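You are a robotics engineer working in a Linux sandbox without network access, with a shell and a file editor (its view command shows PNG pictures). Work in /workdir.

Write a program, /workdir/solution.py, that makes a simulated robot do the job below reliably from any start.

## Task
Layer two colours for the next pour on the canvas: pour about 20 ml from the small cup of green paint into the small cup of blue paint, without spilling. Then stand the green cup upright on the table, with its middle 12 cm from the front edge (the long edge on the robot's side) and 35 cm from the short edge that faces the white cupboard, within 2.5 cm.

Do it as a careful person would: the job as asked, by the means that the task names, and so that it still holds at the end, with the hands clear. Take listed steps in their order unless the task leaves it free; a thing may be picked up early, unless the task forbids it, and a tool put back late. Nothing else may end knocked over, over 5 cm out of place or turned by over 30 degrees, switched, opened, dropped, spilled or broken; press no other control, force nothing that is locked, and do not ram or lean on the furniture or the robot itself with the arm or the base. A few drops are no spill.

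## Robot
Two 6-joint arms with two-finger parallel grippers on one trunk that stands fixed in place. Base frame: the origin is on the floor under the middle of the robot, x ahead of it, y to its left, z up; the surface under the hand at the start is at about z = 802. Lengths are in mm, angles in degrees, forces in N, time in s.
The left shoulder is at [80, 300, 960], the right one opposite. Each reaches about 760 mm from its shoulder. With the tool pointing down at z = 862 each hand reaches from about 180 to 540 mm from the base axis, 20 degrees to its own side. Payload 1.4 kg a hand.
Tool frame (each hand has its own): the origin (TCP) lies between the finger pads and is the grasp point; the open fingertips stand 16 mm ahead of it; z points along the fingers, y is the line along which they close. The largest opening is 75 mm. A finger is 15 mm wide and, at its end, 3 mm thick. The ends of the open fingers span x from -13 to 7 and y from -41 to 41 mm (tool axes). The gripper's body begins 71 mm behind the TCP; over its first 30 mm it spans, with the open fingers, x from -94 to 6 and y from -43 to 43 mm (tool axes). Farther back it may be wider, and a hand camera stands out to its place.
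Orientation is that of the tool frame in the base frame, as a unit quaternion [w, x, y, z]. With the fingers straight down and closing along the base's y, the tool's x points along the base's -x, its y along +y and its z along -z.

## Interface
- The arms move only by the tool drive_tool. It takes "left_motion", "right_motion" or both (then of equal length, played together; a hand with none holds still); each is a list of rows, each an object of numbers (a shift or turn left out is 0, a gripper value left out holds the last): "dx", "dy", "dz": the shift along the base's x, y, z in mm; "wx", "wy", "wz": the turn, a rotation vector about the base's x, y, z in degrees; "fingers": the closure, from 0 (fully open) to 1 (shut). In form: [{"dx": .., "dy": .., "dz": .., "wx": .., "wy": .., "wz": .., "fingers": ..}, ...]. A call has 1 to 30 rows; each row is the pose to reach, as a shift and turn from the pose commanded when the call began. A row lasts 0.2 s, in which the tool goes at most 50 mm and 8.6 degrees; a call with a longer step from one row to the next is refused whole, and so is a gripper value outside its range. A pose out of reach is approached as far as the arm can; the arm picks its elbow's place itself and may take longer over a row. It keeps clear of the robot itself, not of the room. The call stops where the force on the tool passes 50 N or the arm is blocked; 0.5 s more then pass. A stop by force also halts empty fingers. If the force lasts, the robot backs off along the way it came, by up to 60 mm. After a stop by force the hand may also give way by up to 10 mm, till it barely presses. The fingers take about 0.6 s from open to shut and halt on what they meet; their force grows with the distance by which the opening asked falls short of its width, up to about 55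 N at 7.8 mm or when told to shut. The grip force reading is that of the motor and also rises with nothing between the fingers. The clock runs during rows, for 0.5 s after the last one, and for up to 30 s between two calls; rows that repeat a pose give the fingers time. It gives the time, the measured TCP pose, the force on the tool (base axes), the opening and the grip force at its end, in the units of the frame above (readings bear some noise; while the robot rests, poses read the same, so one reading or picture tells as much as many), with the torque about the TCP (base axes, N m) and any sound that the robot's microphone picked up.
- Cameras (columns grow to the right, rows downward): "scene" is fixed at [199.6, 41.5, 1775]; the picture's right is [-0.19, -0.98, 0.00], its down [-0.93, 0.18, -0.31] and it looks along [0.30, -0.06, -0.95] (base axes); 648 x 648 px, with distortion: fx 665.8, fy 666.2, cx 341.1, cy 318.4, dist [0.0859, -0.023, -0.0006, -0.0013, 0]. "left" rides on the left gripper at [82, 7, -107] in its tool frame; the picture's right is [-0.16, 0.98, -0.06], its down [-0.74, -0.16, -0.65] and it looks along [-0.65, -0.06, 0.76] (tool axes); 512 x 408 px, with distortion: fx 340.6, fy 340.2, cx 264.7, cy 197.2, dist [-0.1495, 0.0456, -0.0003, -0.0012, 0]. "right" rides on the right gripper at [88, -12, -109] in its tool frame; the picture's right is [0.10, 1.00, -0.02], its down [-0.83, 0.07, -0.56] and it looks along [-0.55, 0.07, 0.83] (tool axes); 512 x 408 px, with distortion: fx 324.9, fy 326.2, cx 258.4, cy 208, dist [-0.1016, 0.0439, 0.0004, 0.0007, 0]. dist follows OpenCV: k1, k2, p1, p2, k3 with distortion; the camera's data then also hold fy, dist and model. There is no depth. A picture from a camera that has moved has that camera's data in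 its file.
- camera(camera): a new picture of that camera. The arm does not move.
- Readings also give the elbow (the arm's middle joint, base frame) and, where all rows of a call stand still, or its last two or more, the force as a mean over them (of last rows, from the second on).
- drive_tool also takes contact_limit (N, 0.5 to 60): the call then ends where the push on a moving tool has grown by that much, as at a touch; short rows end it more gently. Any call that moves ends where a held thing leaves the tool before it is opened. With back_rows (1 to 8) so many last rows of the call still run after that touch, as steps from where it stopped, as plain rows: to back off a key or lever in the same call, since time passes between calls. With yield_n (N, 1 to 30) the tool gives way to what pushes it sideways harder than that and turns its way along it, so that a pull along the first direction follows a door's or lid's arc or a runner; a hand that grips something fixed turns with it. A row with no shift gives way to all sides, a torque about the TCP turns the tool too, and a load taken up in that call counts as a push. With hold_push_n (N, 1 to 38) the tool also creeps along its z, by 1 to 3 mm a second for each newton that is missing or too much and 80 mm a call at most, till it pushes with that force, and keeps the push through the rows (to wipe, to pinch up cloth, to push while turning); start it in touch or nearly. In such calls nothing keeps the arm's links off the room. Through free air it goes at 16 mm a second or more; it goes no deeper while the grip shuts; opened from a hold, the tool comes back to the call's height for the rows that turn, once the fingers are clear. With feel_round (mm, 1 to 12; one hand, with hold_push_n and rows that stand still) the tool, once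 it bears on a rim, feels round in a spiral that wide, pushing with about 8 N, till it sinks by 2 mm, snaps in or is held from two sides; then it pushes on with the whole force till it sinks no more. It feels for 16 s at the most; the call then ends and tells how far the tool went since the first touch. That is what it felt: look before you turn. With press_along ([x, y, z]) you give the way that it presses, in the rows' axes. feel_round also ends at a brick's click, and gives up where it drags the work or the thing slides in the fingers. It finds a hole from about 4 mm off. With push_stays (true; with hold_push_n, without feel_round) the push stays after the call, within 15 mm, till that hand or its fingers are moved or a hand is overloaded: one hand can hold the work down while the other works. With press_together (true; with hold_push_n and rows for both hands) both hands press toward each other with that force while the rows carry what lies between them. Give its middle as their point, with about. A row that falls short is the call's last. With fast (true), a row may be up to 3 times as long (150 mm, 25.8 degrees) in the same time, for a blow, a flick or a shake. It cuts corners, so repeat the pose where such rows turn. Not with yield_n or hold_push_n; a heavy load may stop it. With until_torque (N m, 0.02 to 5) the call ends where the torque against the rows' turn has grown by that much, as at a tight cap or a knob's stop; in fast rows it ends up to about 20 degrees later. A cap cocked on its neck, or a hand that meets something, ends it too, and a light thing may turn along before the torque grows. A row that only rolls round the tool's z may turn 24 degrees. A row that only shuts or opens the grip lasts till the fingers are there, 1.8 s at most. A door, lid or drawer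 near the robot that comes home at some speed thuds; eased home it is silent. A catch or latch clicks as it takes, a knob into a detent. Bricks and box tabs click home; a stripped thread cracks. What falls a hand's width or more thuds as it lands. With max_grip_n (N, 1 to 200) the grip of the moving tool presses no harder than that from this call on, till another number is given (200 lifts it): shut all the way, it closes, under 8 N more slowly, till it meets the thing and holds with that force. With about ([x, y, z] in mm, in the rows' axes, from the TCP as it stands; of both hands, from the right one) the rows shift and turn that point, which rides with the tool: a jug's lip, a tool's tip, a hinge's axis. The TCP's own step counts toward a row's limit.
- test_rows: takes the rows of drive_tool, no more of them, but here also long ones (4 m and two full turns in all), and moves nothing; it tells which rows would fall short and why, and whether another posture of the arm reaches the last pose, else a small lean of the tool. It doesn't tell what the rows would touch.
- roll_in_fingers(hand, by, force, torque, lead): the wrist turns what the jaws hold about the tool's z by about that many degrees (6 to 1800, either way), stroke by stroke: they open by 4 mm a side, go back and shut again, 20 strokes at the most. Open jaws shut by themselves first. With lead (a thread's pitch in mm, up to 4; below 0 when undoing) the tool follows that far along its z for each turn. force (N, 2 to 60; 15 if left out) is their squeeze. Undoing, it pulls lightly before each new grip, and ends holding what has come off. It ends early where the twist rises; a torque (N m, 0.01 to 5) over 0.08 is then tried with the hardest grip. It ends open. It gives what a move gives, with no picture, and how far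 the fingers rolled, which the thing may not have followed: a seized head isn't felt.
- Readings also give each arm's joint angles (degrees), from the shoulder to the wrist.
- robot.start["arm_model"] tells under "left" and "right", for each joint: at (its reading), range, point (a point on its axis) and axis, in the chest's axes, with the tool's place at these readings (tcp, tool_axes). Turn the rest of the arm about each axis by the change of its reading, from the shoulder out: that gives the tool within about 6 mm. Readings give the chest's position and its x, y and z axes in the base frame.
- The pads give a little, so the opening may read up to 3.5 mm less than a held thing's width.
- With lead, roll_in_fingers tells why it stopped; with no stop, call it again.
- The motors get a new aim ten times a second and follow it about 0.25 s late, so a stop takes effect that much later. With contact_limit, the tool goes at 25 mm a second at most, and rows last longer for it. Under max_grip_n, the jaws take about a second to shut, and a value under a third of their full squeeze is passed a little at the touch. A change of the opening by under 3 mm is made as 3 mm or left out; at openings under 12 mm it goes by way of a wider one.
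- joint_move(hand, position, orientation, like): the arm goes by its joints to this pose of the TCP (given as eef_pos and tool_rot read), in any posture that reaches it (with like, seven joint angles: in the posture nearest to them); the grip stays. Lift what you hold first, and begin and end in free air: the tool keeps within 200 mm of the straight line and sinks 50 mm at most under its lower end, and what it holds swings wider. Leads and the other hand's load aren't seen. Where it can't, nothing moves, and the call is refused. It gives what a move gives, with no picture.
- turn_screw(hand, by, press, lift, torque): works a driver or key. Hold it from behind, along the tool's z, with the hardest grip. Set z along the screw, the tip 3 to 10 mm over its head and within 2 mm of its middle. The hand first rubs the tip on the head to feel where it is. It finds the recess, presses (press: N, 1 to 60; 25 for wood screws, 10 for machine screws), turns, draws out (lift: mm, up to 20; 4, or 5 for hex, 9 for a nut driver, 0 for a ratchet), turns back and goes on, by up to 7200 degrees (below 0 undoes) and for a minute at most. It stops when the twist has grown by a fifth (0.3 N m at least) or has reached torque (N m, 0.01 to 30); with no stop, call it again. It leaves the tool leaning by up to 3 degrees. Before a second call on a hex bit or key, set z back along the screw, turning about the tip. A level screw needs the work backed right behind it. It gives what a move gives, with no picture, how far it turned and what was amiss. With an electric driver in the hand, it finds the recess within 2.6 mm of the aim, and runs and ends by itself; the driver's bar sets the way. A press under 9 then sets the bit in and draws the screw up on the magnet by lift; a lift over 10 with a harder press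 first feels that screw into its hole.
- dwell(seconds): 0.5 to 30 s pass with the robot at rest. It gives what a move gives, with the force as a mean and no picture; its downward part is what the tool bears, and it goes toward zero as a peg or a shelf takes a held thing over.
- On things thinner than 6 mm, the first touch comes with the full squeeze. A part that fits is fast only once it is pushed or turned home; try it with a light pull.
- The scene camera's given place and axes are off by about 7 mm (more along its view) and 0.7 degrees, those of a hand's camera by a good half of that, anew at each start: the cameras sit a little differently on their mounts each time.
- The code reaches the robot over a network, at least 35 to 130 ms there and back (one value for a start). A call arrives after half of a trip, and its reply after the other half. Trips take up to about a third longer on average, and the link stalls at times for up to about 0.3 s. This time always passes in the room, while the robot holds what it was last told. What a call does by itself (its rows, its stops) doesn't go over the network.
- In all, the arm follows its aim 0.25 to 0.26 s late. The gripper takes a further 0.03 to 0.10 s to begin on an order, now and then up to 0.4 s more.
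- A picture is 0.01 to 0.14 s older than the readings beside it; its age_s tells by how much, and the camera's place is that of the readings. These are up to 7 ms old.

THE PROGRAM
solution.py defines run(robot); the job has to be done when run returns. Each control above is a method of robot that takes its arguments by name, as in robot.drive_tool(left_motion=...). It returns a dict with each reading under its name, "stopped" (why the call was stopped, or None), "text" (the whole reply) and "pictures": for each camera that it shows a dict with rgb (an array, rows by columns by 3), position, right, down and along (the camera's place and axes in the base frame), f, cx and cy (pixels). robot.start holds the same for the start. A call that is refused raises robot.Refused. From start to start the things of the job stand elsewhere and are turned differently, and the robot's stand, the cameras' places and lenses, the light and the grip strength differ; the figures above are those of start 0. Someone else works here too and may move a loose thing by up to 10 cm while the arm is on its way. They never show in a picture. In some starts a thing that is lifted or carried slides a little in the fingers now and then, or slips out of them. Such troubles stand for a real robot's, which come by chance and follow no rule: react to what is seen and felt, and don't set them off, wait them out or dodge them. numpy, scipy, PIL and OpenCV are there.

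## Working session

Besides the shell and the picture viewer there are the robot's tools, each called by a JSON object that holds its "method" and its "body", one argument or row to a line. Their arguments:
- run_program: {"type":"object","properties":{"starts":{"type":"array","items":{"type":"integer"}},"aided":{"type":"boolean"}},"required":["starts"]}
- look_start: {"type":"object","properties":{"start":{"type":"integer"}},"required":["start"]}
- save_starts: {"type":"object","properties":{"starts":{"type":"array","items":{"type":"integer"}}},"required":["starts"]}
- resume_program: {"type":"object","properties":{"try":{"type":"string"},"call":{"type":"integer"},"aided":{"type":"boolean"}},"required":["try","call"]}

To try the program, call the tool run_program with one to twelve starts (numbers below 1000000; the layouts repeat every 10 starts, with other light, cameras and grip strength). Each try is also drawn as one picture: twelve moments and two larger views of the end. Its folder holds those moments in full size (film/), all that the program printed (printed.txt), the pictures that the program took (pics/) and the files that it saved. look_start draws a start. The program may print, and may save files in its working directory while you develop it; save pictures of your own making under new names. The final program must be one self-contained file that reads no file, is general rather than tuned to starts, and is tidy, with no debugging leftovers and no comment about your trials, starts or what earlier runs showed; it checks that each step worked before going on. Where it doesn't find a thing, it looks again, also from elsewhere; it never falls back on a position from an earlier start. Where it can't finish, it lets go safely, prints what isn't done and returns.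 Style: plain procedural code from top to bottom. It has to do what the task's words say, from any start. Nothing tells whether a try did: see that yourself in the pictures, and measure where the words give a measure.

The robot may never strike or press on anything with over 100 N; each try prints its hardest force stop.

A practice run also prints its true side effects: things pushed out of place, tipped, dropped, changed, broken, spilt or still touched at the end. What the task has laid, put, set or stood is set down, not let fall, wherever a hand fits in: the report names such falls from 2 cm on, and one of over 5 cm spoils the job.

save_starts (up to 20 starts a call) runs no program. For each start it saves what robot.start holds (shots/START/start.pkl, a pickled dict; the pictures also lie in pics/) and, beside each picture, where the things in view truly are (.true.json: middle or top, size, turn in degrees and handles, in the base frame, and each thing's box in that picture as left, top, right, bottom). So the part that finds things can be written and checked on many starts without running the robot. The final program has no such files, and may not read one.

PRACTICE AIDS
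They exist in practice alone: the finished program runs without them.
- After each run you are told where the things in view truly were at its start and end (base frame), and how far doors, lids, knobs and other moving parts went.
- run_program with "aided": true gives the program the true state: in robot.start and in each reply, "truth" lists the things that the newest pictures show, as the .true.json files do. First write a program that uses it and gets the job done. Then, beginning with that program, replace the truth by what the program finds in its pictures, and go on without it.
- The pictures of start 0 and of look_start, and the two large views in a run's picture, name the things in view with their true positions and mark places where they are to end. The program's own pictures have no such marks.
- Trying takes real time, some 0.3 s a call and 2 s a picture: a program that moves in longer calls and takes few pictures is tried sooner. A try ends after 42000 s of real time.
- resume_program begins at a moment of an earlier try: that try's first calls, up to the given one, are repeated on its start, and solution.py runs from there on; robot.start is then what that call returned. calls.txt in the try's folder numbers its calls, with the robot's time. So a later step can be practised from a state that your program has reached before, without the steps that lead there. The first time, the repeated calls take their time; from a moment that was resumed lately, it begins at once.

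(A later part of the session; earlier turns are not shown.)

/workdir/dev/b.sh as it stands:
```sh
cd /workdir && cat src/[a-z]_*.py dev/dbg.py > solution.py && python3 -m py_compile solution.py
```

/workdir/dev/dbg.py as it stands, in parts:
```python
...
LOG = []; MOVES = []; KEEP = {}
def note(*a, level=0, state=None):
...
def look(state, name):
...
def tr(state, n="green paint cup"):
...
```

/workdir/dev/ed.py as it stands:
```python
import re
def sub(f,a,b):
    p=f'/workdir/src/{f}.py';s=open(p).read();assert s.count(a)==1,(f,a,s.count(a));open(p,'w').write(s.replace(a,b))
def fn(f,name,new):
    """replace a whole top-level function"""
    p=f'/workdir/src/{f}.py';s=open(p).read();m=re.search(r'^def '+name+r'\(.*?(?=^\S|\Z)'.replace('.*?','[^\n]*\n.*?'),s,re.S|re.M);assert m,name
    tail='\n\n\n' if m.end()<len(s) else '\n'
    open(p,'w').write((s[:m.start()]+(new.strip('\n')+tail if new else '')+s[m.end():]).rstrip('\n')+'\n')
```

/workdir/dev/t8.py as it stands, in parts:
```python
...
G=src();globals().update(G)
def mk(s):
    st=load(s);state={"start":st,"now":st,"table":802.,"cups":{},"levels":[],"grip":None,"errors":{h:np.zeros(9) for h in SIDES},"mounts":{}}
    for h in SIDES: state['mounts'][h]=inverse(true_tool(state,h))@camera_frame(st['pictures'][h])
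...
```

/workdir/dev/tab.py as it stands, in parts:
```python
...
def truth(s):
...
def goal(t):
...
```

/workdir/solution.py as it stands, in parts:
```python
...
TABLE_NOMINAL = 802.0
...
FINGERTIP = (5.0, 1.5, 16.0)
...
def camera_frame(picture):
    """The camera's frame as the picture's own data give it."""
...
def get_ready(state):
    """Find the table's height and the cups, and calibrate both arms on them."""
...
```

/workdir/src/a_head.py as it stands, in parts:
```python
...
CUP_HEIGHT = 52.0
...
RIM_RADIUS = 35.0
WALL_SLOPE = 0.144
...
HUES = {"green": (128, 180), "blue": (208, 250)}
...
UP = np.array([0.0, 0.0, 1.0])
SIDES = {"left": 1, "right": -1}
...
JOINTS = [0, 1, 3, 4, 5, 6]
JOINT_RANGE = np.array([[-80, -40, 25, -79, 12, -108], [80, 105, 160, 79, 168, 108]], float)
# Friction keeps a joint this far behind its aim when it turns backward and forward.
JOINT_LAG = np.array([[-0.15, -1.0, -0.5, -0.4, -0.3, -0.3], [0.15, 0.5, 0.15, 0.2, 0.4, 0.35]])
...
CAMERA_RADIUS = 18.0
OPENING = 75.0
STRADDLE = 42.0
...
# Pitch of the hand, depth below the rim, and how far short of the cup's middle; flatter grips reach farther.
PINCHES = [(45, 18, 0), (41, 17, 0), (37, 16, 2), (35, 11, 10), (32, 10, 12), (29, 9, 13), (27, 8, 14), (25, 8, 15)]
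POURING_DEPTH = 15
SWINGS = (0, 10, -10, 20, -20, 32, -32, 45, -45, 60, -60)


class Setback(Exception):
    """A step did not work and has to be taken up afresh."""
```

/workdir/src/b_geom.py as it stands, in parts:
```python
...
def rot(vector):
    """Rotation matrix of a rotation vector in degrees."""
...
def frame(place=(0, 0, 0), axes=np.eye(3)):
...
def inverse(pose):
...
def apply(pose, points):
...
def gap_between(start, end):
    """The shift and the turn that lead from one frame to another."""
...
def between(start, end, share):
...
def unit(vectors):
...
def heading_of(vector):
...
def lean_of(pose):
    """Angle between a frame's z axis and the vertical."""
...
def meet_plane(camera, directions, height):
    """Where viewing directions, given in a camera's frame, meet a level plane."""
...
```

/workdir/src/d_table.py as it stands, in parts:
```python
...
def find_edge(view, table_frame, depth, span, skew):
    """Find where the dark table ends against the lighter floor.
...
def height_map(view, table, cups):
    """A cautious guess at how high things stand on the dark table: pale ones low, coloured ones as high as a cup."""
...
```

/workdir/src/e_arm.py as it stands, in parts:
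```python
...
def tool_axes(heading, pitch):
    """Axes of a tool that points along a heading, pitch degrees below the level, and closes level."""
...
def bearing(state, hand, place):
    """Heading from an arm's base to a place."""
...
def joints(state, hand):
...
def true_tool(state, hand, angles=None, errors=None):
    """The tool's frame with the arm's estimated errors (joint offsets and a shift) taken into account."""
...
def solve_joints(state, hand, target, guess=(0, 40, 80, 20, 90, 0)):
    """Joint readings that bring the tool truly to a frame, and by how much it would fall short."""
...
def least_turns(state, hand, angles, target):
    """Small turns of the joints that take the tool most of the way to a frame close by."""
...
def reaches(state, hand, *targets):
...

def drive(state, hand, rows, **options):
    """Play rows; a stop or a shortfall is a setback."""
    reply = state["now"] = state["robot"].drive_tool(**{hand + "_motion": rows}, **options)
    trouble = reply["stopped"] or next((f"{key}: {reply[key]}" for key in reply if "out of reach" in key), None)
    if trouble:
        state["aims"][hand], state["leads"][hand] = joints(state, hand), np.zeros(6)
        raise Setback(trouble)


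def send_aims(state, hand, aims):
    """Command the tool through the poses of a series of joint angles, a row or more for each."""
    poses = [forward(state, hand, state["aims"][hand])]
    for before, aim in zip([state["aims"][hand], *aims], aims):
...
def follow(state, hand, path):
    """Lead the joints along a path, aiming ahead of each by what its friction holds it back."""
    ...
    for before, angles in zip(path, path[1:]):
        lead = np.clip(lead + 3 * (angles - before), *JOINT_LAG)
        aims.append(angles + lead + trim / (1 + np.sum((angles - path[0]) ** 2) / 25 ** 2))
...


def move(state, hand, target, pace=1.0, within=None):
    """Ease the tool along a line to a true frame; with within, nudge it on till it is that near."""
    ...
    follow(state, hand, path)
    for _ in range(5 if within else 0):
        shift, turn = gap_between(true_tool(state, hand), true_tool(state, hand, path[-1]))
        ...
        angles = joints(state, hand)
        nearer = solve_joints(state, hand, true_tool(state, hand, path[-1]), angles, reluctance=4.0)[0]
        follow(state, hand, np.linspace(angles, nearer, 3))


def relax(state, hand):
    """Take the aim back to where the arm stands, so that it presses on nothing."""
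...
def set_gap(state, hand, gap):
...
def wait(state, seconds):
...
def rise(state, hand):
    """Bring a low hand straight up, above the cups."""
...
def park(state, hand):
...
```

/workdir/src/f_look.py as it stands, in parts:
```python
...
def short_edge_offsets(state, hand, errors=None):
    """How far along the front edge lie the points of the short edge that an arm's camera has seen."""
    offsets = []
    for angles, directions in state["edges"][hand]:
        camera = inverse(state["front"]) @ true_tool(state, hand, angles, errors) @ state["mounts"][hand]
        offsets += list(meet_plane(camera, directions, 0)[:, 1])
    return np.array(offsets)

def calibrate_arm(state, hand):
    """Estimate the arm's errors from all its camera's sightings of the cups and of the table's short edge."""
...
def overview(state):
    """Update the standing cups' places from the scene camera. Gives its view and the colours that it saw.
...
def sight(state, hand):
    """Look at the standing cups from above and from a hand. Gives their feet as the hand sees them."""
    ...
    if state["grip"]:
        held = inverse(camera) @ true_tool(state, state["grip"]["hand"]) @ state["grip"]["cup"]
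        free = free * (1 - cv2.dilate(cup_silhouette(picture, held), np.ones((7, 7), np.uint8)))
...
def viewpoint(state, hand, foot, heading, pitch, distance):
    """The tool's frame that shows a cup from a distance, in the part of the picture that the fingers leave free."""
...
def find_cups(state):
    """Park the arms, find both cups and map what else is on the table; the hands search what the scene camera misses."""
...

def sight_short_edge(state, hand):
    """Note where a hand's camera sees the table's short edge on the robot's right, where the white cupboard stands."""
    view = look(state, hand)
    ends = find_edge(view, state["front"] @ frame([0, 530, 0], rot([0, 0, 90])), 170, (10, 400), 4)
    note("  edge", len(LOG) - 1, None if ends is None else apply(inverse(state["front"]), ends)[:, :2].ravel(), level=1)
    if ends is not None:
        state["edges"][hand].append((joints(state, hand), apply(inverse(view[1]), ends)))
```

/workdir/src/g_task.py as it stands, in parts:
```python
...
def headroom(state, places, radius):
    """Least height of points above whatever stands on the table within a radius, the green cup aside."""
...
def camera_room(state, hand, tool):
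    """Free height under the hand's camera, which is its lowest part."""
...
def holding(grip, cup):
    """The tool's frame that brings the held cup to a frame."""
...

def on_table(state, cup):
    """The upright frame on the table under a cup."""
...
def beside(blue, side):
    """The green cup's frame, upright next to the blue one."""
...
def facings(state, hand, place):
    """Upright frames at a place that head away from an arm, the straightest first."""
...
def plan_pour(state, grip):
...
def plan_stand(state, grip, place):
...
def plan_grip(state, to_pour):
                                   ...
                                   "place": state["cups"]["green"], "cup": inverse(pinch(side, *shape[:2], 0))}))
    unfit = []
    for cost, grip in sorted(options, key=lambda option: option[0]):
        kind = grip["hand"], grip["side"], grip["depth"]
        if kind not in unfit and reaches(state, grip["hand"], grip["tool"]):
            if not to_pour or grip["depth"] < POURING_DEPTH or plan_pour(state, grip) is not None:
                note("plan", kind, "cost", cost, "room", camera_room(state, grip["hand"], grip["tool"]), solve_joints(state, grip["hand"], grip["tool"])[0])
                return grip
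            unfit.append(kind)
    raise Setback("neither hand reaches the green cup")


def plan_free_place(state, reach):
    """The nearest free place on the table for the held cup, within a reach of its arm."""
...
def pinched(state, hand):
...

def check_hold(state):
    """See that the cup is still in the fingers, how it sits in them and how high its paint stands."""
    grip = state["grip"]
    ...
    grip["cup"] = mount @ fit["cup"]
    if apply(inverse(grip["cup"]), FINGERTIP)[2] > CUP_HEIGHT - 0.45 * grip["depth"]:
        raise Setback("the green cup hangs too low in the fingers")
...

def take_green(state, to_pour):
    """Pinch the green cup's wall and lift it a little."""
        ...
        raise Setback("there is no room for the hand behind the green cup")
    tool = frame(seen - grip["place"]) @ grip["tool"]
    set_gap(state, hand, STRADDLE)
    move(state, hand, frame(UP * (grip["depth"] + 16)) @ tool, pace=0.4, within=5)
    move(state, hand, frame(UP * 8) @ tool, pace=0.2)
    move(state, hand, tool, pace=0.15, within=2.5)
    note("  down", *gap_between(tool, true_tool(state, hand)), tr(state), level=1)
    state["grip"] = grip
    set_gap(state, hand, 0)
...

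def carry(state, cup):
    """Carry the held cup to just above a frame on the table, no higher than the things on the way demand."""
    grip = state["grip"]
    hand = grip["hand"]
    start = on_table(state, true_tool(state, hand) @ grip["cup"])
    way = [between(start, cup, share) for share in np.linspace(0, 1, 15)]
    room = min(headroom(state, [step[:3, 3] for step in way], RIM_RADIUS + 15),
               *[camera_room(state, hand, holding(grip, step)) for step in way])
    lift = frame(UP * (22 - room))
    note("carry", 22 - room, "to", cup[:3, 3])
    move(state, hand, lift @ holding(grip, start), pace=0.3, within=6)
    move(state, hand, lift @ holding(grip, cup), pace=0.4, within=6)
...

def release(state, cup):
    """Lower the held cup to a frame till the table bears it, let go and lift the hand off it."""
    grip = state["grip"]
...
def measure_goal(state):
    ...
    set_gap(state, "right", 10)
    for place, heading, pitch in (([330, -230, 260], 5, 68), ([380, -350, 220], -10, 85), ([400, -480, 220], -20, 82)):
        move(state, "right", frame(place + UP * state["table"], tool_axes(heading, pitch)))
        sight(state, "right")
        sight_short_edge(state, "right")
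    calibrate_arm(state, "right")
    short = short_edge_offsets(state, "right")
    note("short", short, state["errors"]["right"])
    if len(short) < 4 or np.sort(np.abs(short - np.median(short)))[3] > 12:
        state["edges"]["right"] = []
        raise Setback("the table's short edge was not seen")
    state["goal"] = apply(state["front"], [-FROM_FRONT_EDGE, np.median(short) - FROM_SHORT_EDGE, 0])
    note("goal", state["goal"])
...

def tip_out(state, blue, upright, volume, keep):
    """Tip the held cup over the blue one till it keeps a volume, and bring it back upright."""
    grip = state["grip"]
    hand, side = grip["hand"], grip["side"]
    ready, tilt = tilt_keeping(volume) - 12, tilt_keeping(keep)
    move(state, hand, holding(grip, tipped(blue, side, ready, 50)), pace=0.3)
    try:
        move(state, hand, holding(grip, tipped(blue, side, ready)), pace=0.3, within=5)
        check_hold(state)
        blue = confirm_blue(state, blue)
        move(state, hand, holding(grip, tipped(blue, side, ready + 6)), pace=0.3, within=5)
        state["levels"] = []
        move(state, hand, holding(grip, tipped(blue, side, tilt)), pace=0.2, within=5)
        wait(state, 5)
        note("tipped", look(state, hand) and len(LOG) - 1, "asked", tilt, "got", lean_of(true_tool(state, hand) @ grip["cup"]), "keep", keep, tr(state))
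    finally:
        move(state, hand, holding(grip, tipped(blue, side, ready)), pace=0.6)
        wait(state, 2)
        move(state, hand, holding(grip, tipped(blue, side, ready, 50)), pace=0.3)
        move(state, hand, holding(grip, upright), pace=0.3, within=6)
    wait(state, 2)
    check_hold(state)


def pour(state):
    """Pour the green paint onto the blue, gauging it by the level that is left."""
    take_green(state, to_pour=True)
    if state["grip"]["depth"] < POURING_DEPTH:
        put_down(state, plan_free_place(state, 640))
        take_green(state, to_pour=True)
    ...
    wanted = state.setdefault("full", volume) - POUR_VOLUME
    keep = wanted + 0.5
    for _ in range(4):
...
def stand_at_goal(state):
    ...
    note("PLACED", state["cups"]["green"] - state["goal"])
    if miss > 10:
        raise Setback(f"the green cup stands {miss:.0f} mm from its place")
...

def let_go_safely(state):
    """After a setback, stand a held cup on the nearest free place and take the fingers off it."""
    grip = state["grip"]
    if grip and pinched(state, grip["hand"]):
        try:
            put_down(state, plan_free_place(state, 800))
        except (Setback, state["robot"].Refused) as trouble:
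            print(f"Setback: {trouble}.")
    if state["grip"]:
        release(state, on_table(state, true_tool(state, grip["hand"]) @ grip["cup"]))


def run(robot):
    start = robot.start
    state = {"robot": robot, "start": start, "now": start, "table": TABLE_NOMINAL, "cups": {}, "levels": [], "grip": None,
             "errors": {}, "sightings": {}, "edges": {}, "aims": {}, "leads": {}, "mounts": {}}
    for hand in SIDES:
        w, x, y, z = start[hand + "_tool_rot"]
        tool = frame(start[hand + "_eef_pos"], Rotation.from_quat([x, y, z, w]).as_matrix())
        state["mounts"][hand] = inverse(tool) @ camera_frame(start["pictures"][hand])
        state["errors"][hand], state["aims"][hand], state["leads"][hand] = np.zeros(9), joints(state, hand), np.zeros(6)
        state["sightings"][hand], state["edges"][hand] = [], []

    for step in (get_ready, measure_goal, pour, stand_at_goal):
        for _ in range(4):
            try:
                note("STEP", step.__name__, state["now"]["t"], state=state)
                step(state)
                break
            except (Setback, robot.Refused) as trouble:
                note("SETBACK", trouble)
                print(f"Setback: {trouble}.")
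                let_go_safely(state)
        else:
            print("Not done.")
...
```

View /workdir/v/l.png

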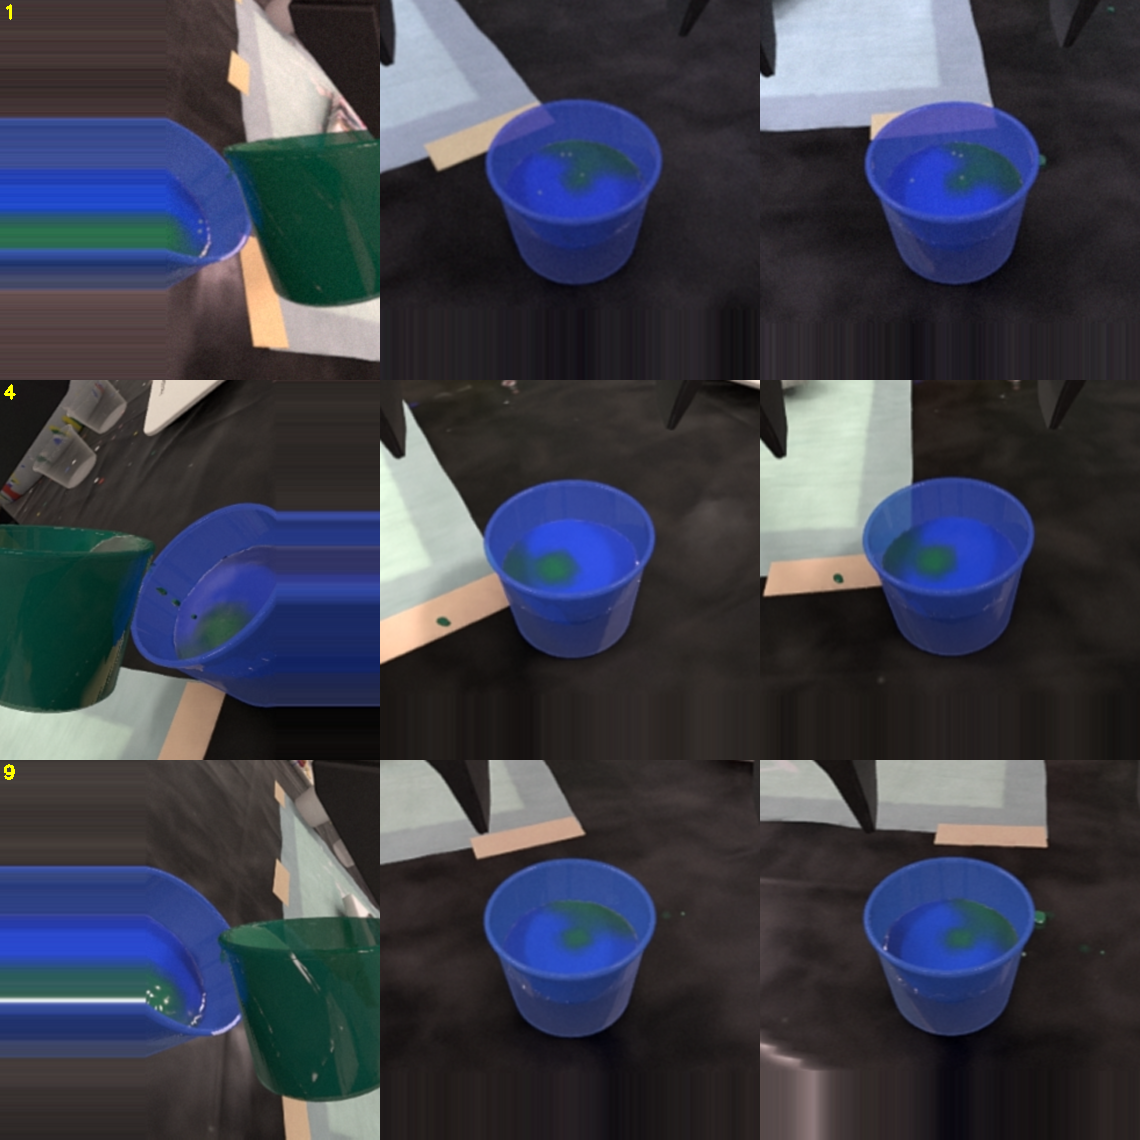

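```bash
cd /workdir && cp -r src /tmp/src_bak1 && python3 - <<'E'
import sys;sys.path.insert(0,'dev')
from ed import *
sub('a_head','[[-80, -40, 25, -79, 12, -108]','[[-80, -40, 30, -79, 12, -108]')
sub('a_head','# Friction keeps','STEADY_ELBOW = 52.0  # with a straighter elbow the hand is hard to place\n# Friction keeps')
sub('a_head','PINCHES = [(45, 18, 0), (41, 17, 0), (37, 16, 2), (35, 11, 10), (32, 10, 12), (29, 9, 13), (27, 8, 14), (25, 8, 15)]',
 'PINCHES = [(45, 18, 0), (41, 17, 0), (37, 16, 2), (34, 16, 3), (31, 15, 4),\n           (31, 13, 10), (29, 12, 12), (27, 11, 13), (25, 10, 14), (23, 9, 15)]')
sub('a_head','45, -45, 60, -60)\n','''45, -45, 60, -60)
# Place above the table, heading and pitch of the right hand when it looks for the short edge.
EDGE_VIEWS = [([330, -230, 260], 0, 68), ([380, -350, 220], -10, 85), ([380, -430, 230], -15, 85),
              ([380, -540, 240], -20, 82), ([340, -300, 280], -25, 75), ([350, -610, 250], -15, 70)]
ATTEMPTS = 5
''')
fn('e_arm','drive','''
def drive(state, hand, rows, **options):
    """Play rows; a refusal, a stop or a shortfall is a setback."""
    try:
        reply = state["now"] = state["robot"].drive_tool(**{hand + "_motion": rows}, **options)
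    except state["robot"].Refused as refusal:
        raise Setback(f"a move was refused: {refusal}") from refusal
    trouble = reply["stopped"] or next((f"{key}: {reply[key]}" for key in reply if "out of reach" in key), None)
    if trouble:
        state["aims"][hand], state["leads"][hand] = joints(state, hand), np.zeros(6)
        raise Setback(trouble)
''')
sub('e_arm','lead + 3 * (angles - before)','lead + 2 * (angles - before)')
sub('e_arm','range(5 if within else 0)','range(7 if within else 0)')
sub('e_arm','''        nearer = solve_joints(state, hand, true_tool(state, hand, path[-1]), angles, reluctance=4.0)[0]
        follow(state, hand, np.linspace(angles, nearer, 3))''','''        turns = least_turns(state, hand, angles, true_tool(state, hand, path[-1]))
        follow(state, hand, np.linspace(angles, angles + 0.55 * turns, 5))  # a joint that breaks free runs on''')
fn('f_look','sight_short_edge','''
def sight_short_edge(state, hand):
    """A hand's sighting, if any, of the table's short edge on the robot's right, where the white cupboard stands."""
    view = look(state, hand)
    ends = find_edge(view, state["front"] @ frame([0, 530, 0], rot([0, 0, 90])), 170, (10, 400), 4)
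    note("  edge", len(LOG) - 1, None if ends is None else apply(inverse(state["front"]), ends)[:, :2].ravel(), level=1)
    if ends is None:
        return []
    stretch = apply(inverse(state["front"]), ends)
    length, skew, _ = np.ptp(stretch, axis=0)
    if length < 100 or skew > 0.06 * length:
        return []
    return [{"angles": joints(state, hand), "ends": apply(inverse(view[1]), ends), "offset": stretch[:, 1].mean()}]
''')
sub('f_look','''    for angles, directions in state["edges"][hand]:
        camera = inverse(state["front"]) @ true_tool(state, hand, angles, errors) @ state["mounts"][hand]
        offsets += list(meet_plane(camera, directions, 0)[:, 1])''','''    for edge in state["edges"][hand]:
        camera = inverse(state["front"]) @ true_tool(state, hand, edge["angles"], errors) @ state["mounts"][hand]
        offsets += list(meet_plane(camera, edge["ends"], 0)[:, 1])''')
sub('g_task','''    for place, heading, pitch in (([330, -230, 260], 5, 68), ([380, -350, 220], -10, 85), ([400, -480, 220], -20, 82)):
        move(state, "right", frame(place + UP * state["table"], tool_axes(heading, pitch)))
        sight(state, "right")
        sight_short_edge(state, "right")
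    calibrate_arm(state, "right")
    short = short_edge_offsets(state, "right")
    note("short", short, state["errors"]["right"])
    if len(short) < 4 or np.sort(np.abs(short - np.median(short)))[3] > 12:
        state["edges"]["right"] = []
        raise Setback("the table's short edge was not seen")
''','''    found = []
    for place, heading, pitch in EDGE_VIEWS:
        move(state, "right", frame(place + UP * state["table"], tool_axes(heading, pitch)))
        sight(state, "right")
        found += sight_short_edge(state, "right")
        groups = [[other for other in found if abs(other["offset"] - edge["offset"]) < 14] for edge in found]
        agreeing = max(groups, key=len, default=[])
        if len(agreeing) >= 3:
            break
    if len(agreeing) < 2:
        raise Setback("the table's short edge was not seen")
    state["edges"]["right"] = agreeing
    calibrate_arm(state, "right")
    short = short_edge_offsets(state, "right")
    note("short", short, state["errors"]["right"])
''')
fn('g_task','on_table','''
def held_cup(state):
    return true_tool(state, state["grip"]["hand"]) @ state["grip"]["cup"]


def under_held_cup(state):
    """The upright frame on the table under the held cup."""
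    cup = held_cup(state)
    return frame([*cup[:2, 3], state["table"]], rot([0, 0, heading_of(cup[:3, 0])]))
''')
sub('f_look','true_tool(state, state["grip"]["hand"]) @ state["grip"]["cup"]','held_cup(state)')
fn('g_task','tipped','''
def tipped(blue, side, tilt, short=-3.0):
    """The green cup's frame with its lip short of the blue cup's middle, as low as its wall clears the rim."""
    height = min(CUP_HEIGHT, RIM_RADIUS / np.tan(np.radians(tilt) + WALL_SLOPE)) + 15
    lip = frame([0, side * short, CUP_HEIGHT + height], rot([side * tilt, 0, 0]))
    return blue @ lip @ frame([0, side * RIM_RADIUS, -CUP_HEIGHT])
''')
sub('g_task','''    unfit = []
    for cost, grip in sorted(options, key=lambda option: option[0]):
        kind = grip["hand"], grip["side"], grip["depth"]
        if kind not in unfit and reaches(state, grip["hand"], grip["tool"]):
            if not to_pour or grip["depth"] < POURING_DEPTH or plan_pour(state, grip) is not None:
                note("plan", kind, "cost", cost, "room", camera_room(state, grip["hand"], grip["tool"]), solve_joints(state, grip["hand"], grip["tool"])[0])
                return grip
            unfit.append(kind)
    raise Setback("neither hand reaches the green cup")
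''','''    best, least, unfit = None, np.inf, []
    for cost, grip in sorted(options, key=lambda option: option[0]):
        kind = grip["hand"], grip["side"], grip["pitch"], grip["depth"]
        if cost >= least or kind in unfit:
            continue
        angles, shortfall = solve_joints(state, grip["hand"], grip["tool"])
        cost += max(STEADY_ELBOW - angles[2], 0) / 4
        if shortfall > 0.5 or cost >= least:
            continue
        if to_pour and grip["depth"] >= POURING_DEPTH and plan_pour(state, grip) is None:
            unfit.append(kind)
        else:
            best, least = grip, cost
    if best is None:
        raise Setback("neither hand reaches the green cup")
    note("plan", *[best[k] for k in ("hand", "side", "pitch", "depth")], "cost", least, "room", camera_room(state, best["hand"], best["tool"]), solve_joints(state, best["hand"], best["tool"])[0])
    return best
''')
fn('g_task','plan_free_place','''
def lift_needed(state, cup):
    """How high the held cup has to be carried to a frame on the table, for its own sake and the camera's."""
    grip, start = state["grip"], under_held_cup(state)
    count = 3 + int(np.linalg.norm(gap_between(start, cup)[0]) / 25)
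    way = [between(start, cup, share) for share in np.linspace(0, 1, count)]
    return CLEARANCE - min(headroom(state, [step[:3, 3] for step in way], RIM_RADIUS + 15),
                           *[camera_room(state, grip["hand"], holding(grip, step)) for step in way])


def plan_free_place(state, reach):
    """A free place on the table for the held cup, close by and well within a reach of its arm."""
    hand = state["grip"]["hand"]
    base = state["start"]["arm_model"][hand]["point"][0]
    here = under_held_cup(state)[:3, 3]

    def cost(place):
        return (np.linalg.norm(place - here) / 10 + max(np.linalg.norm((place - base)[:2]) - reach + 50, 0) / 5
                - 3 * headroom(state, [place], RIM_RADIUS + 12) - headroom(state, [place], RIM_RADIUS + 45) / 4
                + lift_needed(state, facings(state, hand, place)[0]))

    places = [here + [x, y, 0] for x, y in product(range(-160, 161, 20), repeat=2)]
    places = [place for place in places if 350 < np.linalg.norm((place - base)[:2]) < reach
              and apply(inverse(state["front"]), place)[0] < -2 * RIM_RADIUS]
    return min(places, key=cost, default=here)
''')
sub('a_head','OPENING = 75.0','CLEARANCE = 22.0\nOPENING = 75.0')
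sub('g_task','''def check_hold(state):
    """See that the cup is still in the fingers, how it sits in them and how high its paint stands."""''','''def check_hold(state, least=0.45):
    """See that the fingers hold the cup by a least share of the pinch's depth, how it sits and how high its paint stands."""''')
sub('g_task','0.45 * grip["depth"]','least * grip["depth"]')
fn('g_task','take_green','''
def aim_pinch(state, grip):
    """The tool's frame for a planned pinch, corrected by a new look at the green cup."""
    seen = sight(state, grip["hand"]).get("green")
    if seen is None or np.linalg.norm(seen - grip["place"]) > 15:
        raise Setback("the green cup is not where it was")
    note("  aim", seen - grip["place"], level=1)
    return frame(seen - grip["place"]) @ grip["tool"]


def take_green(state, to_pour):
    """Pinch the green cup's wall and lift it a little."""
    find_cups(state)
    grip = plan_grip(state, to_pour)
    hand, heading = grip["hand"], heading_of(grip["tool"][:3, 1]) - 90
    set_gap(state, hand, OPENING)
    hover = viewpoint(state, hand, grip["place"], heading, grip["pitch"] + 8, 215)
    move(state, hand, frame(UP * 50) @ hover)
    move(state, hand, hover, pace=0.5)
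    tool = aim_pinch(state, grip)
    if camera_room(state, hand, tool) < -CAMERA_RADIUS:
        raise Setback("there is no room for the hand behind the green cup")
    set_gap(state, hand, STRADDLE)
    move(state, hand, frame(UP * (grip["depth"] + 22)) @ tool, pace=0.4, within=10)
    tool = aim_pinch(state, grip)
    move(state, hand, tool, pace=0.15, within=3.5)
    note("  down", *gap_between(tool, true_tool(state, hand)), joints(state, hand)[2], tr(state), level=1)
    state["grip"] = grip
    set_gap(state, hand, 0)
    check_hold(state, least=0.65)
    move(state, hand, frame(rot([0, 0, heading]) @ [-8, 0, 18]) @ true_tool(state, hand), pace=0.15, within=7)
    check_hold(state)
''')
fn('g_task','carry','''
def carry(state, cup):
    """Carry the held cup to just above a frame on the table, no higher than the things on the way demand."""
    grip = state["grip"]
    lift = frame(UP * lift_needed(state, cup))
    note("carry", lift[2, 3], "to", cup[:3, 3])
    move(state, grip["hand"], lift @ holding(grip, under_held_cup(state)), pace=0.3, within=7)
    move(state, grip["hand"], lift @ holding(grip, cup), pace=0.4, within=7)
    check_hold(state)
    return lift @ cup
''')
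fn('g_task','release','''
def lower(state, cup):
    """Lower the held cup to a frame till the table bears it."""
    hand, tool = state["grip"]["hand"], holding(state["grip"], cup)
    move(state, hand, frame(UP * 12) @ tool, pace=0.25, within=3)
    for depth in (3, 8, 13, 18):
        move(state, hand, frame(-UP * depth) @ tool, pace=0.1)
        note("  lower", depth, gap_between(tool, true_tool(state, hand))[0], state["now"][hand + "_ft_force"], level=1)
        if true_tool(state, hand)[2, 3] > tool[2, 3] - depth + 3 and depth > 3:
            break
    relax(state, hand)
    note("  rest", gap_between(tool, true_tool(state, hand))[0], tr(state), level=1)


def let_go(state):
    """Open the fingers and lift the hand off the green cup."""
    hand = state["grip"]["hand"]
    state["cups"]["green"] = under_held_cup(state)[:3, 3]
    set_gap(state, hand, STRADDLE)
    state["grip"] = None
    rise(state, hand)
'''.replace('(3, 8, 13, 18)','(5, 10, 15)').replace(' and depth > 3',''))
sub('g_task','''    release(state, cup)
''','''    lower(state, cup)
    let_go(state)
''')
fn('g_task','tip_out','''
def tip_out(state, blue, upright, volume, keep):
    """Tip the held cup over the blue one till it keeps a volume, let it drip off there and bring it back."""
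    grip = state["grip"]
    hand, side = grip["hand"], grip["side"]
    ready, tilt = tilt_keeping(volume) - 12, tilt_keeping(keep)
    move(state, hand, holding(grip, tipped(blue, side, ready, 50)), pace=0.3)
    try:
        move(state, hand, holding(grip, tipped(blue, side, ready, 6)), pace=0.3, within=5)
        check_hold(state)
        blue = confirm_blue(state, blue)
        move(state, hand, holding(grip, tipped(blue, side, ready + 6)), pace=0.3, within=5)
        state["levels"] = []
        move(state, hand, holding(grip, tipped(blue, side, tilt)), pace=0.2, within=5)
        wait(state, 6)
        note("tipped", look(state, hand) and len(LOG) - 1, "asked", tilt, "got", lean_of(held_cup(state)), "keep", keep, tr(state))
    finally:
        move(state, hand, holding(grip, tipped(blue, side, ready - 5)), pace=0.6)
        wait(state, 6)
        note("drained", look(state, hand) and len(LOG) - 1)
        move(state, hand, holding(grip, tipped(blue, side, 0)), pace=0.3)
        wait(state, 3)
        note("drained", look(state, hand) and len(LOG) - 1)
        move(state, hand, holding(grip, tipped(blue, side, 0, 62)), pace=0.3)
    check_hold(state)
    move(state, hand, holding(grip, upright), pace=0.3, within=7)
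    check_hold(state)
''')
sub('g_task','plan_free_place(state, 640)','plan_free_place(state, 690)')
sub('g_task','keep = wanted + 0.5','keep = wanted - 0.5')
sub('g_task','miss > 10','miss > 12')
fn('g_task','let_go_safely','''
def let_go_safely(state):
    """Stand a held cup on the nearest free place, or else straight down, and draw the hands back."""
    for straight_down in (False, True, True):
        try:
            grip = state["grip"]
            if grip and pinched(state, grip["hand"]) and held_cup(state)[2, 3] > state["table"] + 8:
                if straight_down:
                    lower(state, under_held_cup(state))
                else:
                    put_down(state, plan_free_place(state, 800))
            if state["grip"]:
                let_go(state)
            for hand in SIDES:
                park(state, hand)
            return
        except Setback as trouble:
            note("SETBACK (safe)", trouble)
            print(f"Setback: {trouble}.")


def attempt(state, step):
    """Try a step several times, letting go safely after each setback. Tells whether it worked."""
    for _ in range(ATTEMPTS):
        try:
            note("STEP", step.__name__, state["now"]["t"], state=state)
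            step(state)
            return True
        except Setback as trouble:
            note("SETBACK", trouble)
            print(f"Setback: {trouble}.")
            let_go_safely(state)
    return False
''')
s=open('src/g_task.py').read()
s=s[:s.index('    for step in (get_ready')]+'''    if not attempt(state, get_ready) or not attempt(state, measure_goal):
        print("Not done: no paint is poured and the green cup is not at its place.")
    elif not attempt(state, pour):
        print("Not done: the pour is not finished and the green cup is not at its place.")
    elif not attempt(state, stand_at_goal):
        print("Not done: the paint is poured, but the green cup is not at its place.")
'''
open('src/g_task.py','w').write(s)
E
sh dev/b.sh
cat > dev/t10.py <<'E'
from t8 import *
for s in range(10):
    state=mk(s);T=truth(s);view,seen=overview(state);state['heights']=height_map(view,802,list(state['cups'].values()))
    ends=find_edge(view,frame([310,0,802],rot([0,0,180])),150,(-400,400),14);al=unit(ends[1]-ends[0]);state['front']=frame(ends[0]-al*ends[0,1]/al[1],np.c_[np.cross(al,UP),al,UP])
    z=state['table']=T['painting table']['foot_top_z'][1];state['cups']={c:np.r_[T[c+' paint cup']['centre'][:2],z] for c in HUES};gl=np.r_[goal(T['painting table'])[1],z]
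    hd=lambda F,h:round(np.degrees(np.arctan2(F[1,0],F[0,0]))-bearing(state,h,F[:3,3]))
    G['note']=lambda *a,**k:print('  ',*[round(x,1) if isinstance(x,float) else x for x in a]);print(s);t0=time.time()
    def at(g,F): state['grip']=g;state['now']=dict(state['now']);state['now'][g['hand']+'_joint angles']=np.insert(solve_joints(state,g['hand'],F)[0],2,0)
    g=plan_grip(state,True);t1=time.time()
    if g['depth']<POURING_DEPTH:
        at(g,g['tool']);q=plan_free_place(state,690);print('   nearer',state['cups']['green'],q,hd(plan_stand(state,g,q),g['hand']),'lift',lift_needed(state,plan_stand(state,g,q)),round(time.time()-t1,1));state['cups']['green']=q;g=plan_grip(state,True)
    at(g,g['tool']);h=g['hand'];b=plan_pour(state,g);c=plan_stand(state,g,gl);l1=lift_needed(state,beside(b,g['side']));at(g,holding(g,beside(b,g['side'])))
    print('   pour',hd(b,h),'lift %.0f'%l1,solve_joints(state,h,holding(g,tipped(b,g['side'],62)))[0],'up',solve_joints(state,h,holding(g,tipped(b,g['side'],0)))[1]<.5,'stand',c is not None and (hd(c,h),round(lift_needed(state,c)),solve_joints(state,h,holding(g,c))[0]),round(t1-t0,1))
print([round(solve_joints(state,'right',frame(p+UP*810,tool_axes(hh,pp)))[1],1) for p,hh,pp in EDGE_VIEWS])
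E
python3 dev/t10.py
```

```text
Traceback (most recent call last):
  File "/workdir/dev/t10.py", line 3, in <module>
    state=mk(s);T=truth(s);view,seen=overview(state);state['heights']=height_map(view,802,list(state['cups'].values()))
                                     ~~~~~~~~^^^^^^^
  File "/workdir/src/f_look.py", line 118, in overview
    for sightings in state["sightings"].values():
                     ~~~~~^^^^^^^^^^^^^
KeyError: 'sightings'
```

```bash
cd /workdir && sed -i 's/"mounts":{}}/"mounts":{},"sightings":{}}/' dev/t8.py && python3 dev/t10.py
```

```text
0
   plan right -1 34 16 cost 3.7 room 17.6 [17.5 63.3 53.8  6.5 91.1 10.6]
   pour 0 lift 22 [ 50.1  33.4 102.  -21.5 125.4 -44.3] up True stand (0, 22, array([ 10.2,   0.3, 156.8, -32. ,  74.6,  -0.6])) 0.7
     overview -1 {'blue': array([498.8, 112. , 802. ]), 'green': array([741.7,   3.4, 802. ])}
1
   plan left 1 29 12 cost 18.9 room 8.3 [ 25.   76.6  30.   15.7 116.3  25.1]
   nearer [742.  23. 799.] [589.9 -58.9 799. ] 0 lift 22.0 1.4
   plan right -1 45 18 cost 0.0 room 42.6 [18.1 46.6 79.   9.8 79.7  1.3]
   pour 0 lift 50 [ 53.9  51.6  64.9   8.2 132.7 -37.4] up True stand (0, 50, array([ 12. ,  12.4, 133.7, -10.2,  77. ,  -1.4])) 1.8
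     overview -1 {'blue': array([535.5,  51.2, 802. ]), 'green': array([703.4, -68.2, 802. ])}
2
   plan right -1 37 16 cost 3.4 room 27.3 [ 18.9  63.8  51.6  11.7 100.   17.8]
   pour 0 lift 50 [ 46.3  42.   86.7 -12.2 127.3 -42.8] up True stand (20, 50, array([ -3.5,  11.3, 139.8, -15.6,  56.5, -19. ])) 0.7
     overview -1 {'blue': array([544.8,  59.4, 802. ]), 'green': array([658.2, -16.1, 802. ])}
3
   plan right -1 45 18 cost 0.8 room 46.1 [21.6 61.5 51.4 21.6 88.4 10. ]
   pour 0 lift 22 [ 47.2  46.4  74.7   3.9 133.1 -37.1] up True stand (0, 22, array([  9.5,  14.1, 131.7,  -9.9,  77.3,  -1.2])) 0.4
     overview -1 {'blue': array([566.4, 147.2, 802. ]), 'green': array([693.6,  99.1, 802. ])}
4
   plan left 1 37 16 cost 5.0 room 25.7 [ 21.6  62.2  52.3  20.9 123.2  39.3]
   pour 0 lift 74 [ 27.1  30.  106.4 -19.3 128.4 -42.1] up True stand (0, 74, array([37.4, 39.5, 96.8, -9. , 79.7,  2.6])) 0.7
     overview -1 {'blue': array([477.2,  51.5, 802. ]), 'green': array([680. , -92.6, 802. ])}
5
   plan right -1 37 16 cost 2.0 room 30.3 [12.3 62.  53.4 11.7 80.6  3.3]
   pour 0 lift 22 [ 49.2  33.6  99.1 -15.9 127.9 -42.4] up True stand (0, 22, array([  0.3,   5.7, 146.6, -24.4,  76. ,  -0.4])) 0.5
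     overview -1 {'blue': array([521.8, 124.3, 802. ]), 'green': array([647.2,  44.9, 802. ])}
6
   plan right -1 37 16 cost 2.7 room 27.7 [26.6 62.7 52.1 11.8 90.3 10.5]
   pour 0 lift 22 [ 50.8  47.6  74.7  -5.9 126.8 -43.1] up True stand (-45, 22, array([ 30.9,  11. , 137.1, -11.2, 125.4,  42.1])) 0.5
     overview -1 {'blue': array([518.4, 116.6, 802. ]), 'green': array([707.9, -20.7, 802. ])}
7
   plan right -1 31 15 cost 7.1 room 17.2 [ 23.1  69.4  44.9   7.1 102.4  17.1]
   pour 0 lift 50 [ 50.3  47.5  80.6 -17.1 121.7 -46.5] up True stand (0, 50, array([  9.8,   5.5, 157.3, -40.9,  75. ,   0.4])) 1.2
     overview -1 {'blue': array([461.4,  71.7, 802. ]), 'green': array([737.6, -40.5, 802. ])}
8
   plan right -1 31 15 cost 5.4 room 15.0 [18.8 67.3 49.2  4.2 91.8 10.7]
   pour 0 lift 22 [ 53.6  29.1 112.4 -30.1 123.3 -45.7] up True stand (10, 22, array([  1. ,   4.4, 156.5, -35.8,  62.4,  -8.5])) 1.0
     overview -1 {'blue': array([488.6, 110.3, 802. ]), 'green': array([755.3, -43.1, 802. ])}
9
   plan right 1 29 12 cost 15.7 room 13.5 [ 24.5  75.9  30.   12.8  87.5 -10.8]
   nearer [745. -25. 809.] [634.8 -11.3 809. ] 0 lift 22.0 1.4
   plan right -1 45 18 cost 0.7 room 45.8 [22.6 59.3 53.2 22.  88.4 10. ]
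   pour 0 lift 22 [ 55.1  46.8  71.2   6.8 133.  -37.2] up True stand (0, 22, array([  9.4,   9.2, 134.6,  -7.9,  76.9,  -1.6])) 1.6
[np.float64(0.0), np.float64(18.2), np.float64(29.2), np.float64(39.0), np.float64(28.2), np.float64(16.6)]
```

```bash
cd /workdir && python3 - <<'E'
import sys;sys.path.insert(0,'dev')
from ed import *
fn('g_task','plan_free_place','''
def plan_free_place(state, reach):
    """A free place on the table for the held cup, close by and well within a reach of either arm."""
    hand = state["grip"]["hand"]
    here = under_held_cup(state)[:3, 3]
    best, least = here, np.inf
    for place in (here + [x, y, 0] for x, y in product(range(-160, 161, 20), repeat=2)):
        spare = reach - min(np.linalg.norm(from_base(state, arm, place)) for arm in SIDES)
        if (spare > 0 and apply(inverse(state["front"]), place)[0] < -2 * RIM_RADIUS
                and 350 < np.linalg.norm(from_base(state, hand, place)) <= np.linalg.norm(from_base(state, hand, here))):
            cost = (np.linalg.norm(place - here) / 10 + max(50 - spare, 0) / 5 + lift_needed(state, facings(state, hand, place)[0])
                    - 3 * headroom(state, [place], RIM_RADIUS + 12) - headroom(state, [place], RIM_RADIUS + 45) / 4)
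            if cost < least:
                best, least = place, cost
    return best
''')
fn('e_arm','bearing','''
def from_base(state, hand, place):
    """The level way from an arm's base to a place."""
    return (place - state["start"]["arm_model"][hand]["point"][0])[:2]


def bearing(state, hand, place):
    return heading_of(from_base(state, hand, place))
''')
from t8 import *
state=mk(0)
for p,hh,pp in EDGE_VIEWS: print(p,hh,[q for q in range(90,50,-1) if solve_joints(state,'right',frame(p+UP*810,tool_axes(hh,q)))[1]<.5][0])
E
cat > dev/x5.py <<'E'


def run(robot):
    start = robot.start
    state = {"robot": robot, "start": start, "now": start, "table": TABLE_NOMINAL, "cups": {}, "levels": [], "grip": None,
             "errors": {}, "sightings": {}, "edges": {}, "aims": {}, "leads": {}, "mounts": {}}
    for hand in SIDES:
        w, x, y, z = start[hand + "_tool_rot"]
        tool = frame(start[hand + "_eef_pos"], Rotation.from_quat([x, y, z, w]).as_matrix())
        state["mounts"][hand] = inverse(tool) @ camera_frame(start["pictures"][hand])
        state["errors"][hand], state["aims"][hand], state["leads"][hand] = np.zeros(9), joints(state, hand), np.zeros(6)
        state["sightings"][hand], state["edges"][hand] = [], []
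    get_ready(state)
    for h in SIDES:
        set_gap(state, h, 5)
        for pitch in (38, 12):
            p = np.array([540, -110, state["table"]]); A = tool_axes(bearing(state, h, p), pitch)
            low = min((A @ FINGERTIP)[2], (A @ state["mounts"][h][:3, 3])[2] - 18)
            move(state, h, frame(p + UP * (90 - low), A)); move(state, h, frame(p + UP * (25 - low), A), .3, 3)
            for z in (15, 8, 0, -8, -16, -24):
                move(state, h, frame(p + UP * (z - low), A), .1); T = true_tool(state, h)
                note("X", h, pitch, z, "tip", apply(T, FINGERTIP)[2] - state["table"], "cam", (T @ state["mounts"][h])[2, 3] - state["table"], state["now"][h + "_ft_force"])
            rise(state, h)
        park(state, h)
E
cat src/[a-z]_*.py dev/dbg.py dev/x5.py > solution.py; python3 -m py_compile solution.py
```

```text
[330, -230, 260] 0 71
[380, -350, 220] -10 79
[380, -430, 230] -15 76
[380, -540, 240] -20 70
[340, -300, 280] -25 65
[350, -610, 250] -15 64
```

{"method": "run_program", "body": {
  "starts": [9],
  "aided": true
}}

```text
start 9: the program ran to its end; ended at 160 s after 71 calls; force stops 0; side effects: none; picture: runs/017_start9/film.png
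truly, at the start (base frame, mm): green paint cup middle [745.0, -25.0, 835.0], turned -104.0 degrees; blue paint cup middle [480.0, 125.0, 835.0], turned 128.0 degrees; painting table middle [864.0, 282.0, 409.0], turned -97.0 degrees; scale tare button middle [563.0, -186.0, 828.0], slid to -0.0 (shut 0.0, open 2.0); sponge middle [579.0, -433.0, 825.0]; scale middle [664.0, -204.0, 818.0], turned -132.0 degrees; water spray bottle middle [721.0, -476.0, 914.0], turned -67.0 degrees; orange-lidded pot middle [826.0, -403.0, 829.0], turned -126.0 degrees
truly, at the end (base frame, mm): green paint cup middle [745.0, -25.0, 835.0], turned -104.0 degrees; blue paint cup middle [480.0, 125.0, 835.0], turned 128.0 degrees; painting table middle [864.0, 282.0, 409.0], turned -97.0 degrees; scale tare button middle [563.0, -186.0, 828.0], slid to -0.0 (shut 0.0, open 2.0); sponge middle [579.0, -433.0, 825.0]; scale middle [664.0, -204.0, 818.0], turned -132.0 degrees; spray bottle trigger middle [710.0, -450.0, 976.0], turned to -0.0 degrees (shut 0.0, open 20.0)
truly, parts that move: scale tare button slides from 0 (shut) to 2 (open) mm: -0 at the start, -0 to -0 on the way, -0 at the end; spray bottle trigger turns from 0 (shut) to 20 (open) degrees: -0 at the start, -0 to -0 on the way, -0 at the end
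```

```bash
cd /workdir && grep '|X' runs/017_start9/out.txt
```

```text
0|X left 38 15 tip 14.34 cam 34.34 [0.1, 0.2, 1.0]
0|X left 38 8 tip 4.88 cam 26.41 [-2.5, 3.0, 1.7]
0|X left 38 0 tip 4.78 cam 22.64 [-1.5, 0.9, 1.8]
0|X left 38 -8 tip 1.00 cam 17.84 [-2.5, 2.4, 5.3]
0|X left 38 -16 tip 0.74 cam 16.90 [-7.8, 5.6, 10.1]
0|X left 38 -24 tip -1.68 cam 14.19 [-7.9, 7.5, 16.1]
0|X left 12 15 tip 78.70 cam 32.13 [-1.2, -0.9, -0.8]
0|X left 12 8 tip 70.06 cam 24.68 [-2.0, 2.6, 2.3]
0|X left 12 0 tip 65.27 cam 18.77 [-4.2, 1.9, 3.3]
0|X left 12 -8 tip 67.93 cam 18.73 [-2.8, 1.5, 5.1]
0|X left 12 -16 tip 69.69 cam 18.57 [-7.5, 5.9, 13.7]
0|X left 12 -24 tip 70.78 cam 17.71 [-10.5, 8.3, 21.9]
0|X right 38 15 tip 18.53 cam 33.57 [-1.6, -0.5, 2.7]
0|X right 38 8 tip 14.99 cam 29.06 [-0.9, 0.4, 2.8]
0|X right 38 0 tip 3.98 cam 17.07 [0.1, 0.5, 2.0]
0|X right 38 -8 tip -0.08 cam 13.23 [-2.8, -1.4, 3.2]
0|X right 38 -16 tip -1.24 cam 11.60 [-9.3, -3.5, 11.1]
0|X right 38 -24 tip -2.95 cam 9.41 [-16.8, -8.0, 21.8]
0|X right 12 15 tip 81.13 cam 32.63 [0.9, -1.0, 2.7]
0|X right 12 8 tip 74.16 cam 25.44 [0.1, -0.4, 1.9]
0|X right 12 0 tip 65.83 cam 17.81 [-0.3, 0.1, 2.2]
0|X right 12 -8 tip 67.05 cam 16.50 [-3.3, -1.4, 6.2]
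0|X right 12 -16 tip 67.68 cam 15.08 [-11.7, -4.2, 20.1]
0|X right 12 -24 tip 69.82 cam 14.27 [-18.4, -9.0, 35.0]
```

```bash
cd /workdir && python3 - <<'E'
import sys;sys.path.insert(0,'dev')
from ed import *
sub('a_head','''([380, -350, 220], -10, 85), ([380, -430, 230], -15, 85),
              ([380, -540, 240], -20, 82), ([340, -300, 280], -25, 75), ([350, -610, 250], -15, 70)]''','''([380, -350, 220], -10, 78), ([380, -430, 230], -15, 75),
              ([380, -540, 240], -20, 69), ([340, -300, 280], -25, 64), ([350, -610, 250], -15, 63)]''')
sub('g_task','max(STEADY_ELBOW - angles[2], 0) / 4','max(STEADY_ELBOW - angles[2], 0) ** 2 / 60')
sub('g_task','''    return frame(seen - grip["place"]) @ grip["tool"]
''','''    tool = frame(seen - grip["place"]) @ grip["tool"]
    if solve_joints(state, grip["hand"], tool)[1] > 3:
        raise Setback("the planned pinch is out of reach")
    if camera_room(state, grip["hand"], tool) < -CAMERA_RADIUS:
        raise Setback("there is no room for the hand behind the green cup")
    return tool
''')
sub('g_task','''    if camera_room(state, hand, tool) < -CAMERA_RADIUS:
        raise Setback("there is no room for the hand behind the green cup")
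''','')
E
sh dev/b.sh; python3 dev/t10.py | grep -E 'plan|nearer'
```

```text
   plan right -1 37 16 cost 3.2 room 25.3 [17.3 66.1 46.3 14.2 90.4 10.5]
   plan left 1 27 11 cost 19.4 room 4.3 [ 25.3  73.7  37.2   9.5 117.4  24.4]
   nearer [742.  23. 799.] [649.2 -39.2 799. ] 0 lift 22.0 1.8
   plan right -1 45 18 cost 0.5 room 42.6 [18.2 63.9 46.3 25.  80.2  1.8]
   plan right -1 37 16 cost 2.9 room 27.3 [16.8 65.5 48.6 12.5 90.4 10.6]
   plan right -1 45 18 cost 0.7 room 46.1 [21.6 61.5 51.4 21.6 88.4 10. ]
   plan left 1 37 16 cost 5.0 room 25.7 [ 21.6  62.2  52.3  20.9 123.2  39.3]
   plan right -1 41 17 cost 1.8 room 39.1 [14.1 63.2 48.7 18.6 89.3 10.3]
   plan right -1 37 16 cost 2.7 room 27.7 [26.6 62.7 52.1 11.8 90.3 10.5]
   plan right -1 31 15 cost 6.2 room 17.2 [ 23.1  69.4  44.9   7.1 102.4  17.1]
   plan right -1 31 15 cost 4.8 room 15.0 [18.8 67.3 49.2  4.2 91.8 10.7]
   plan right 1 27 11 cost 15.3 room 9.6 [ 24.3  72.2  38.9   5.7  87.  -10.8]
   nearer [745. -25. 809.] [634.  -11.9 809. ] 0 lift 22.0 1.7
   plan right -1 45 18 cost 0.5 room 45.8 [21.  62.7 46.5 26.1 80.1  1.8]
```

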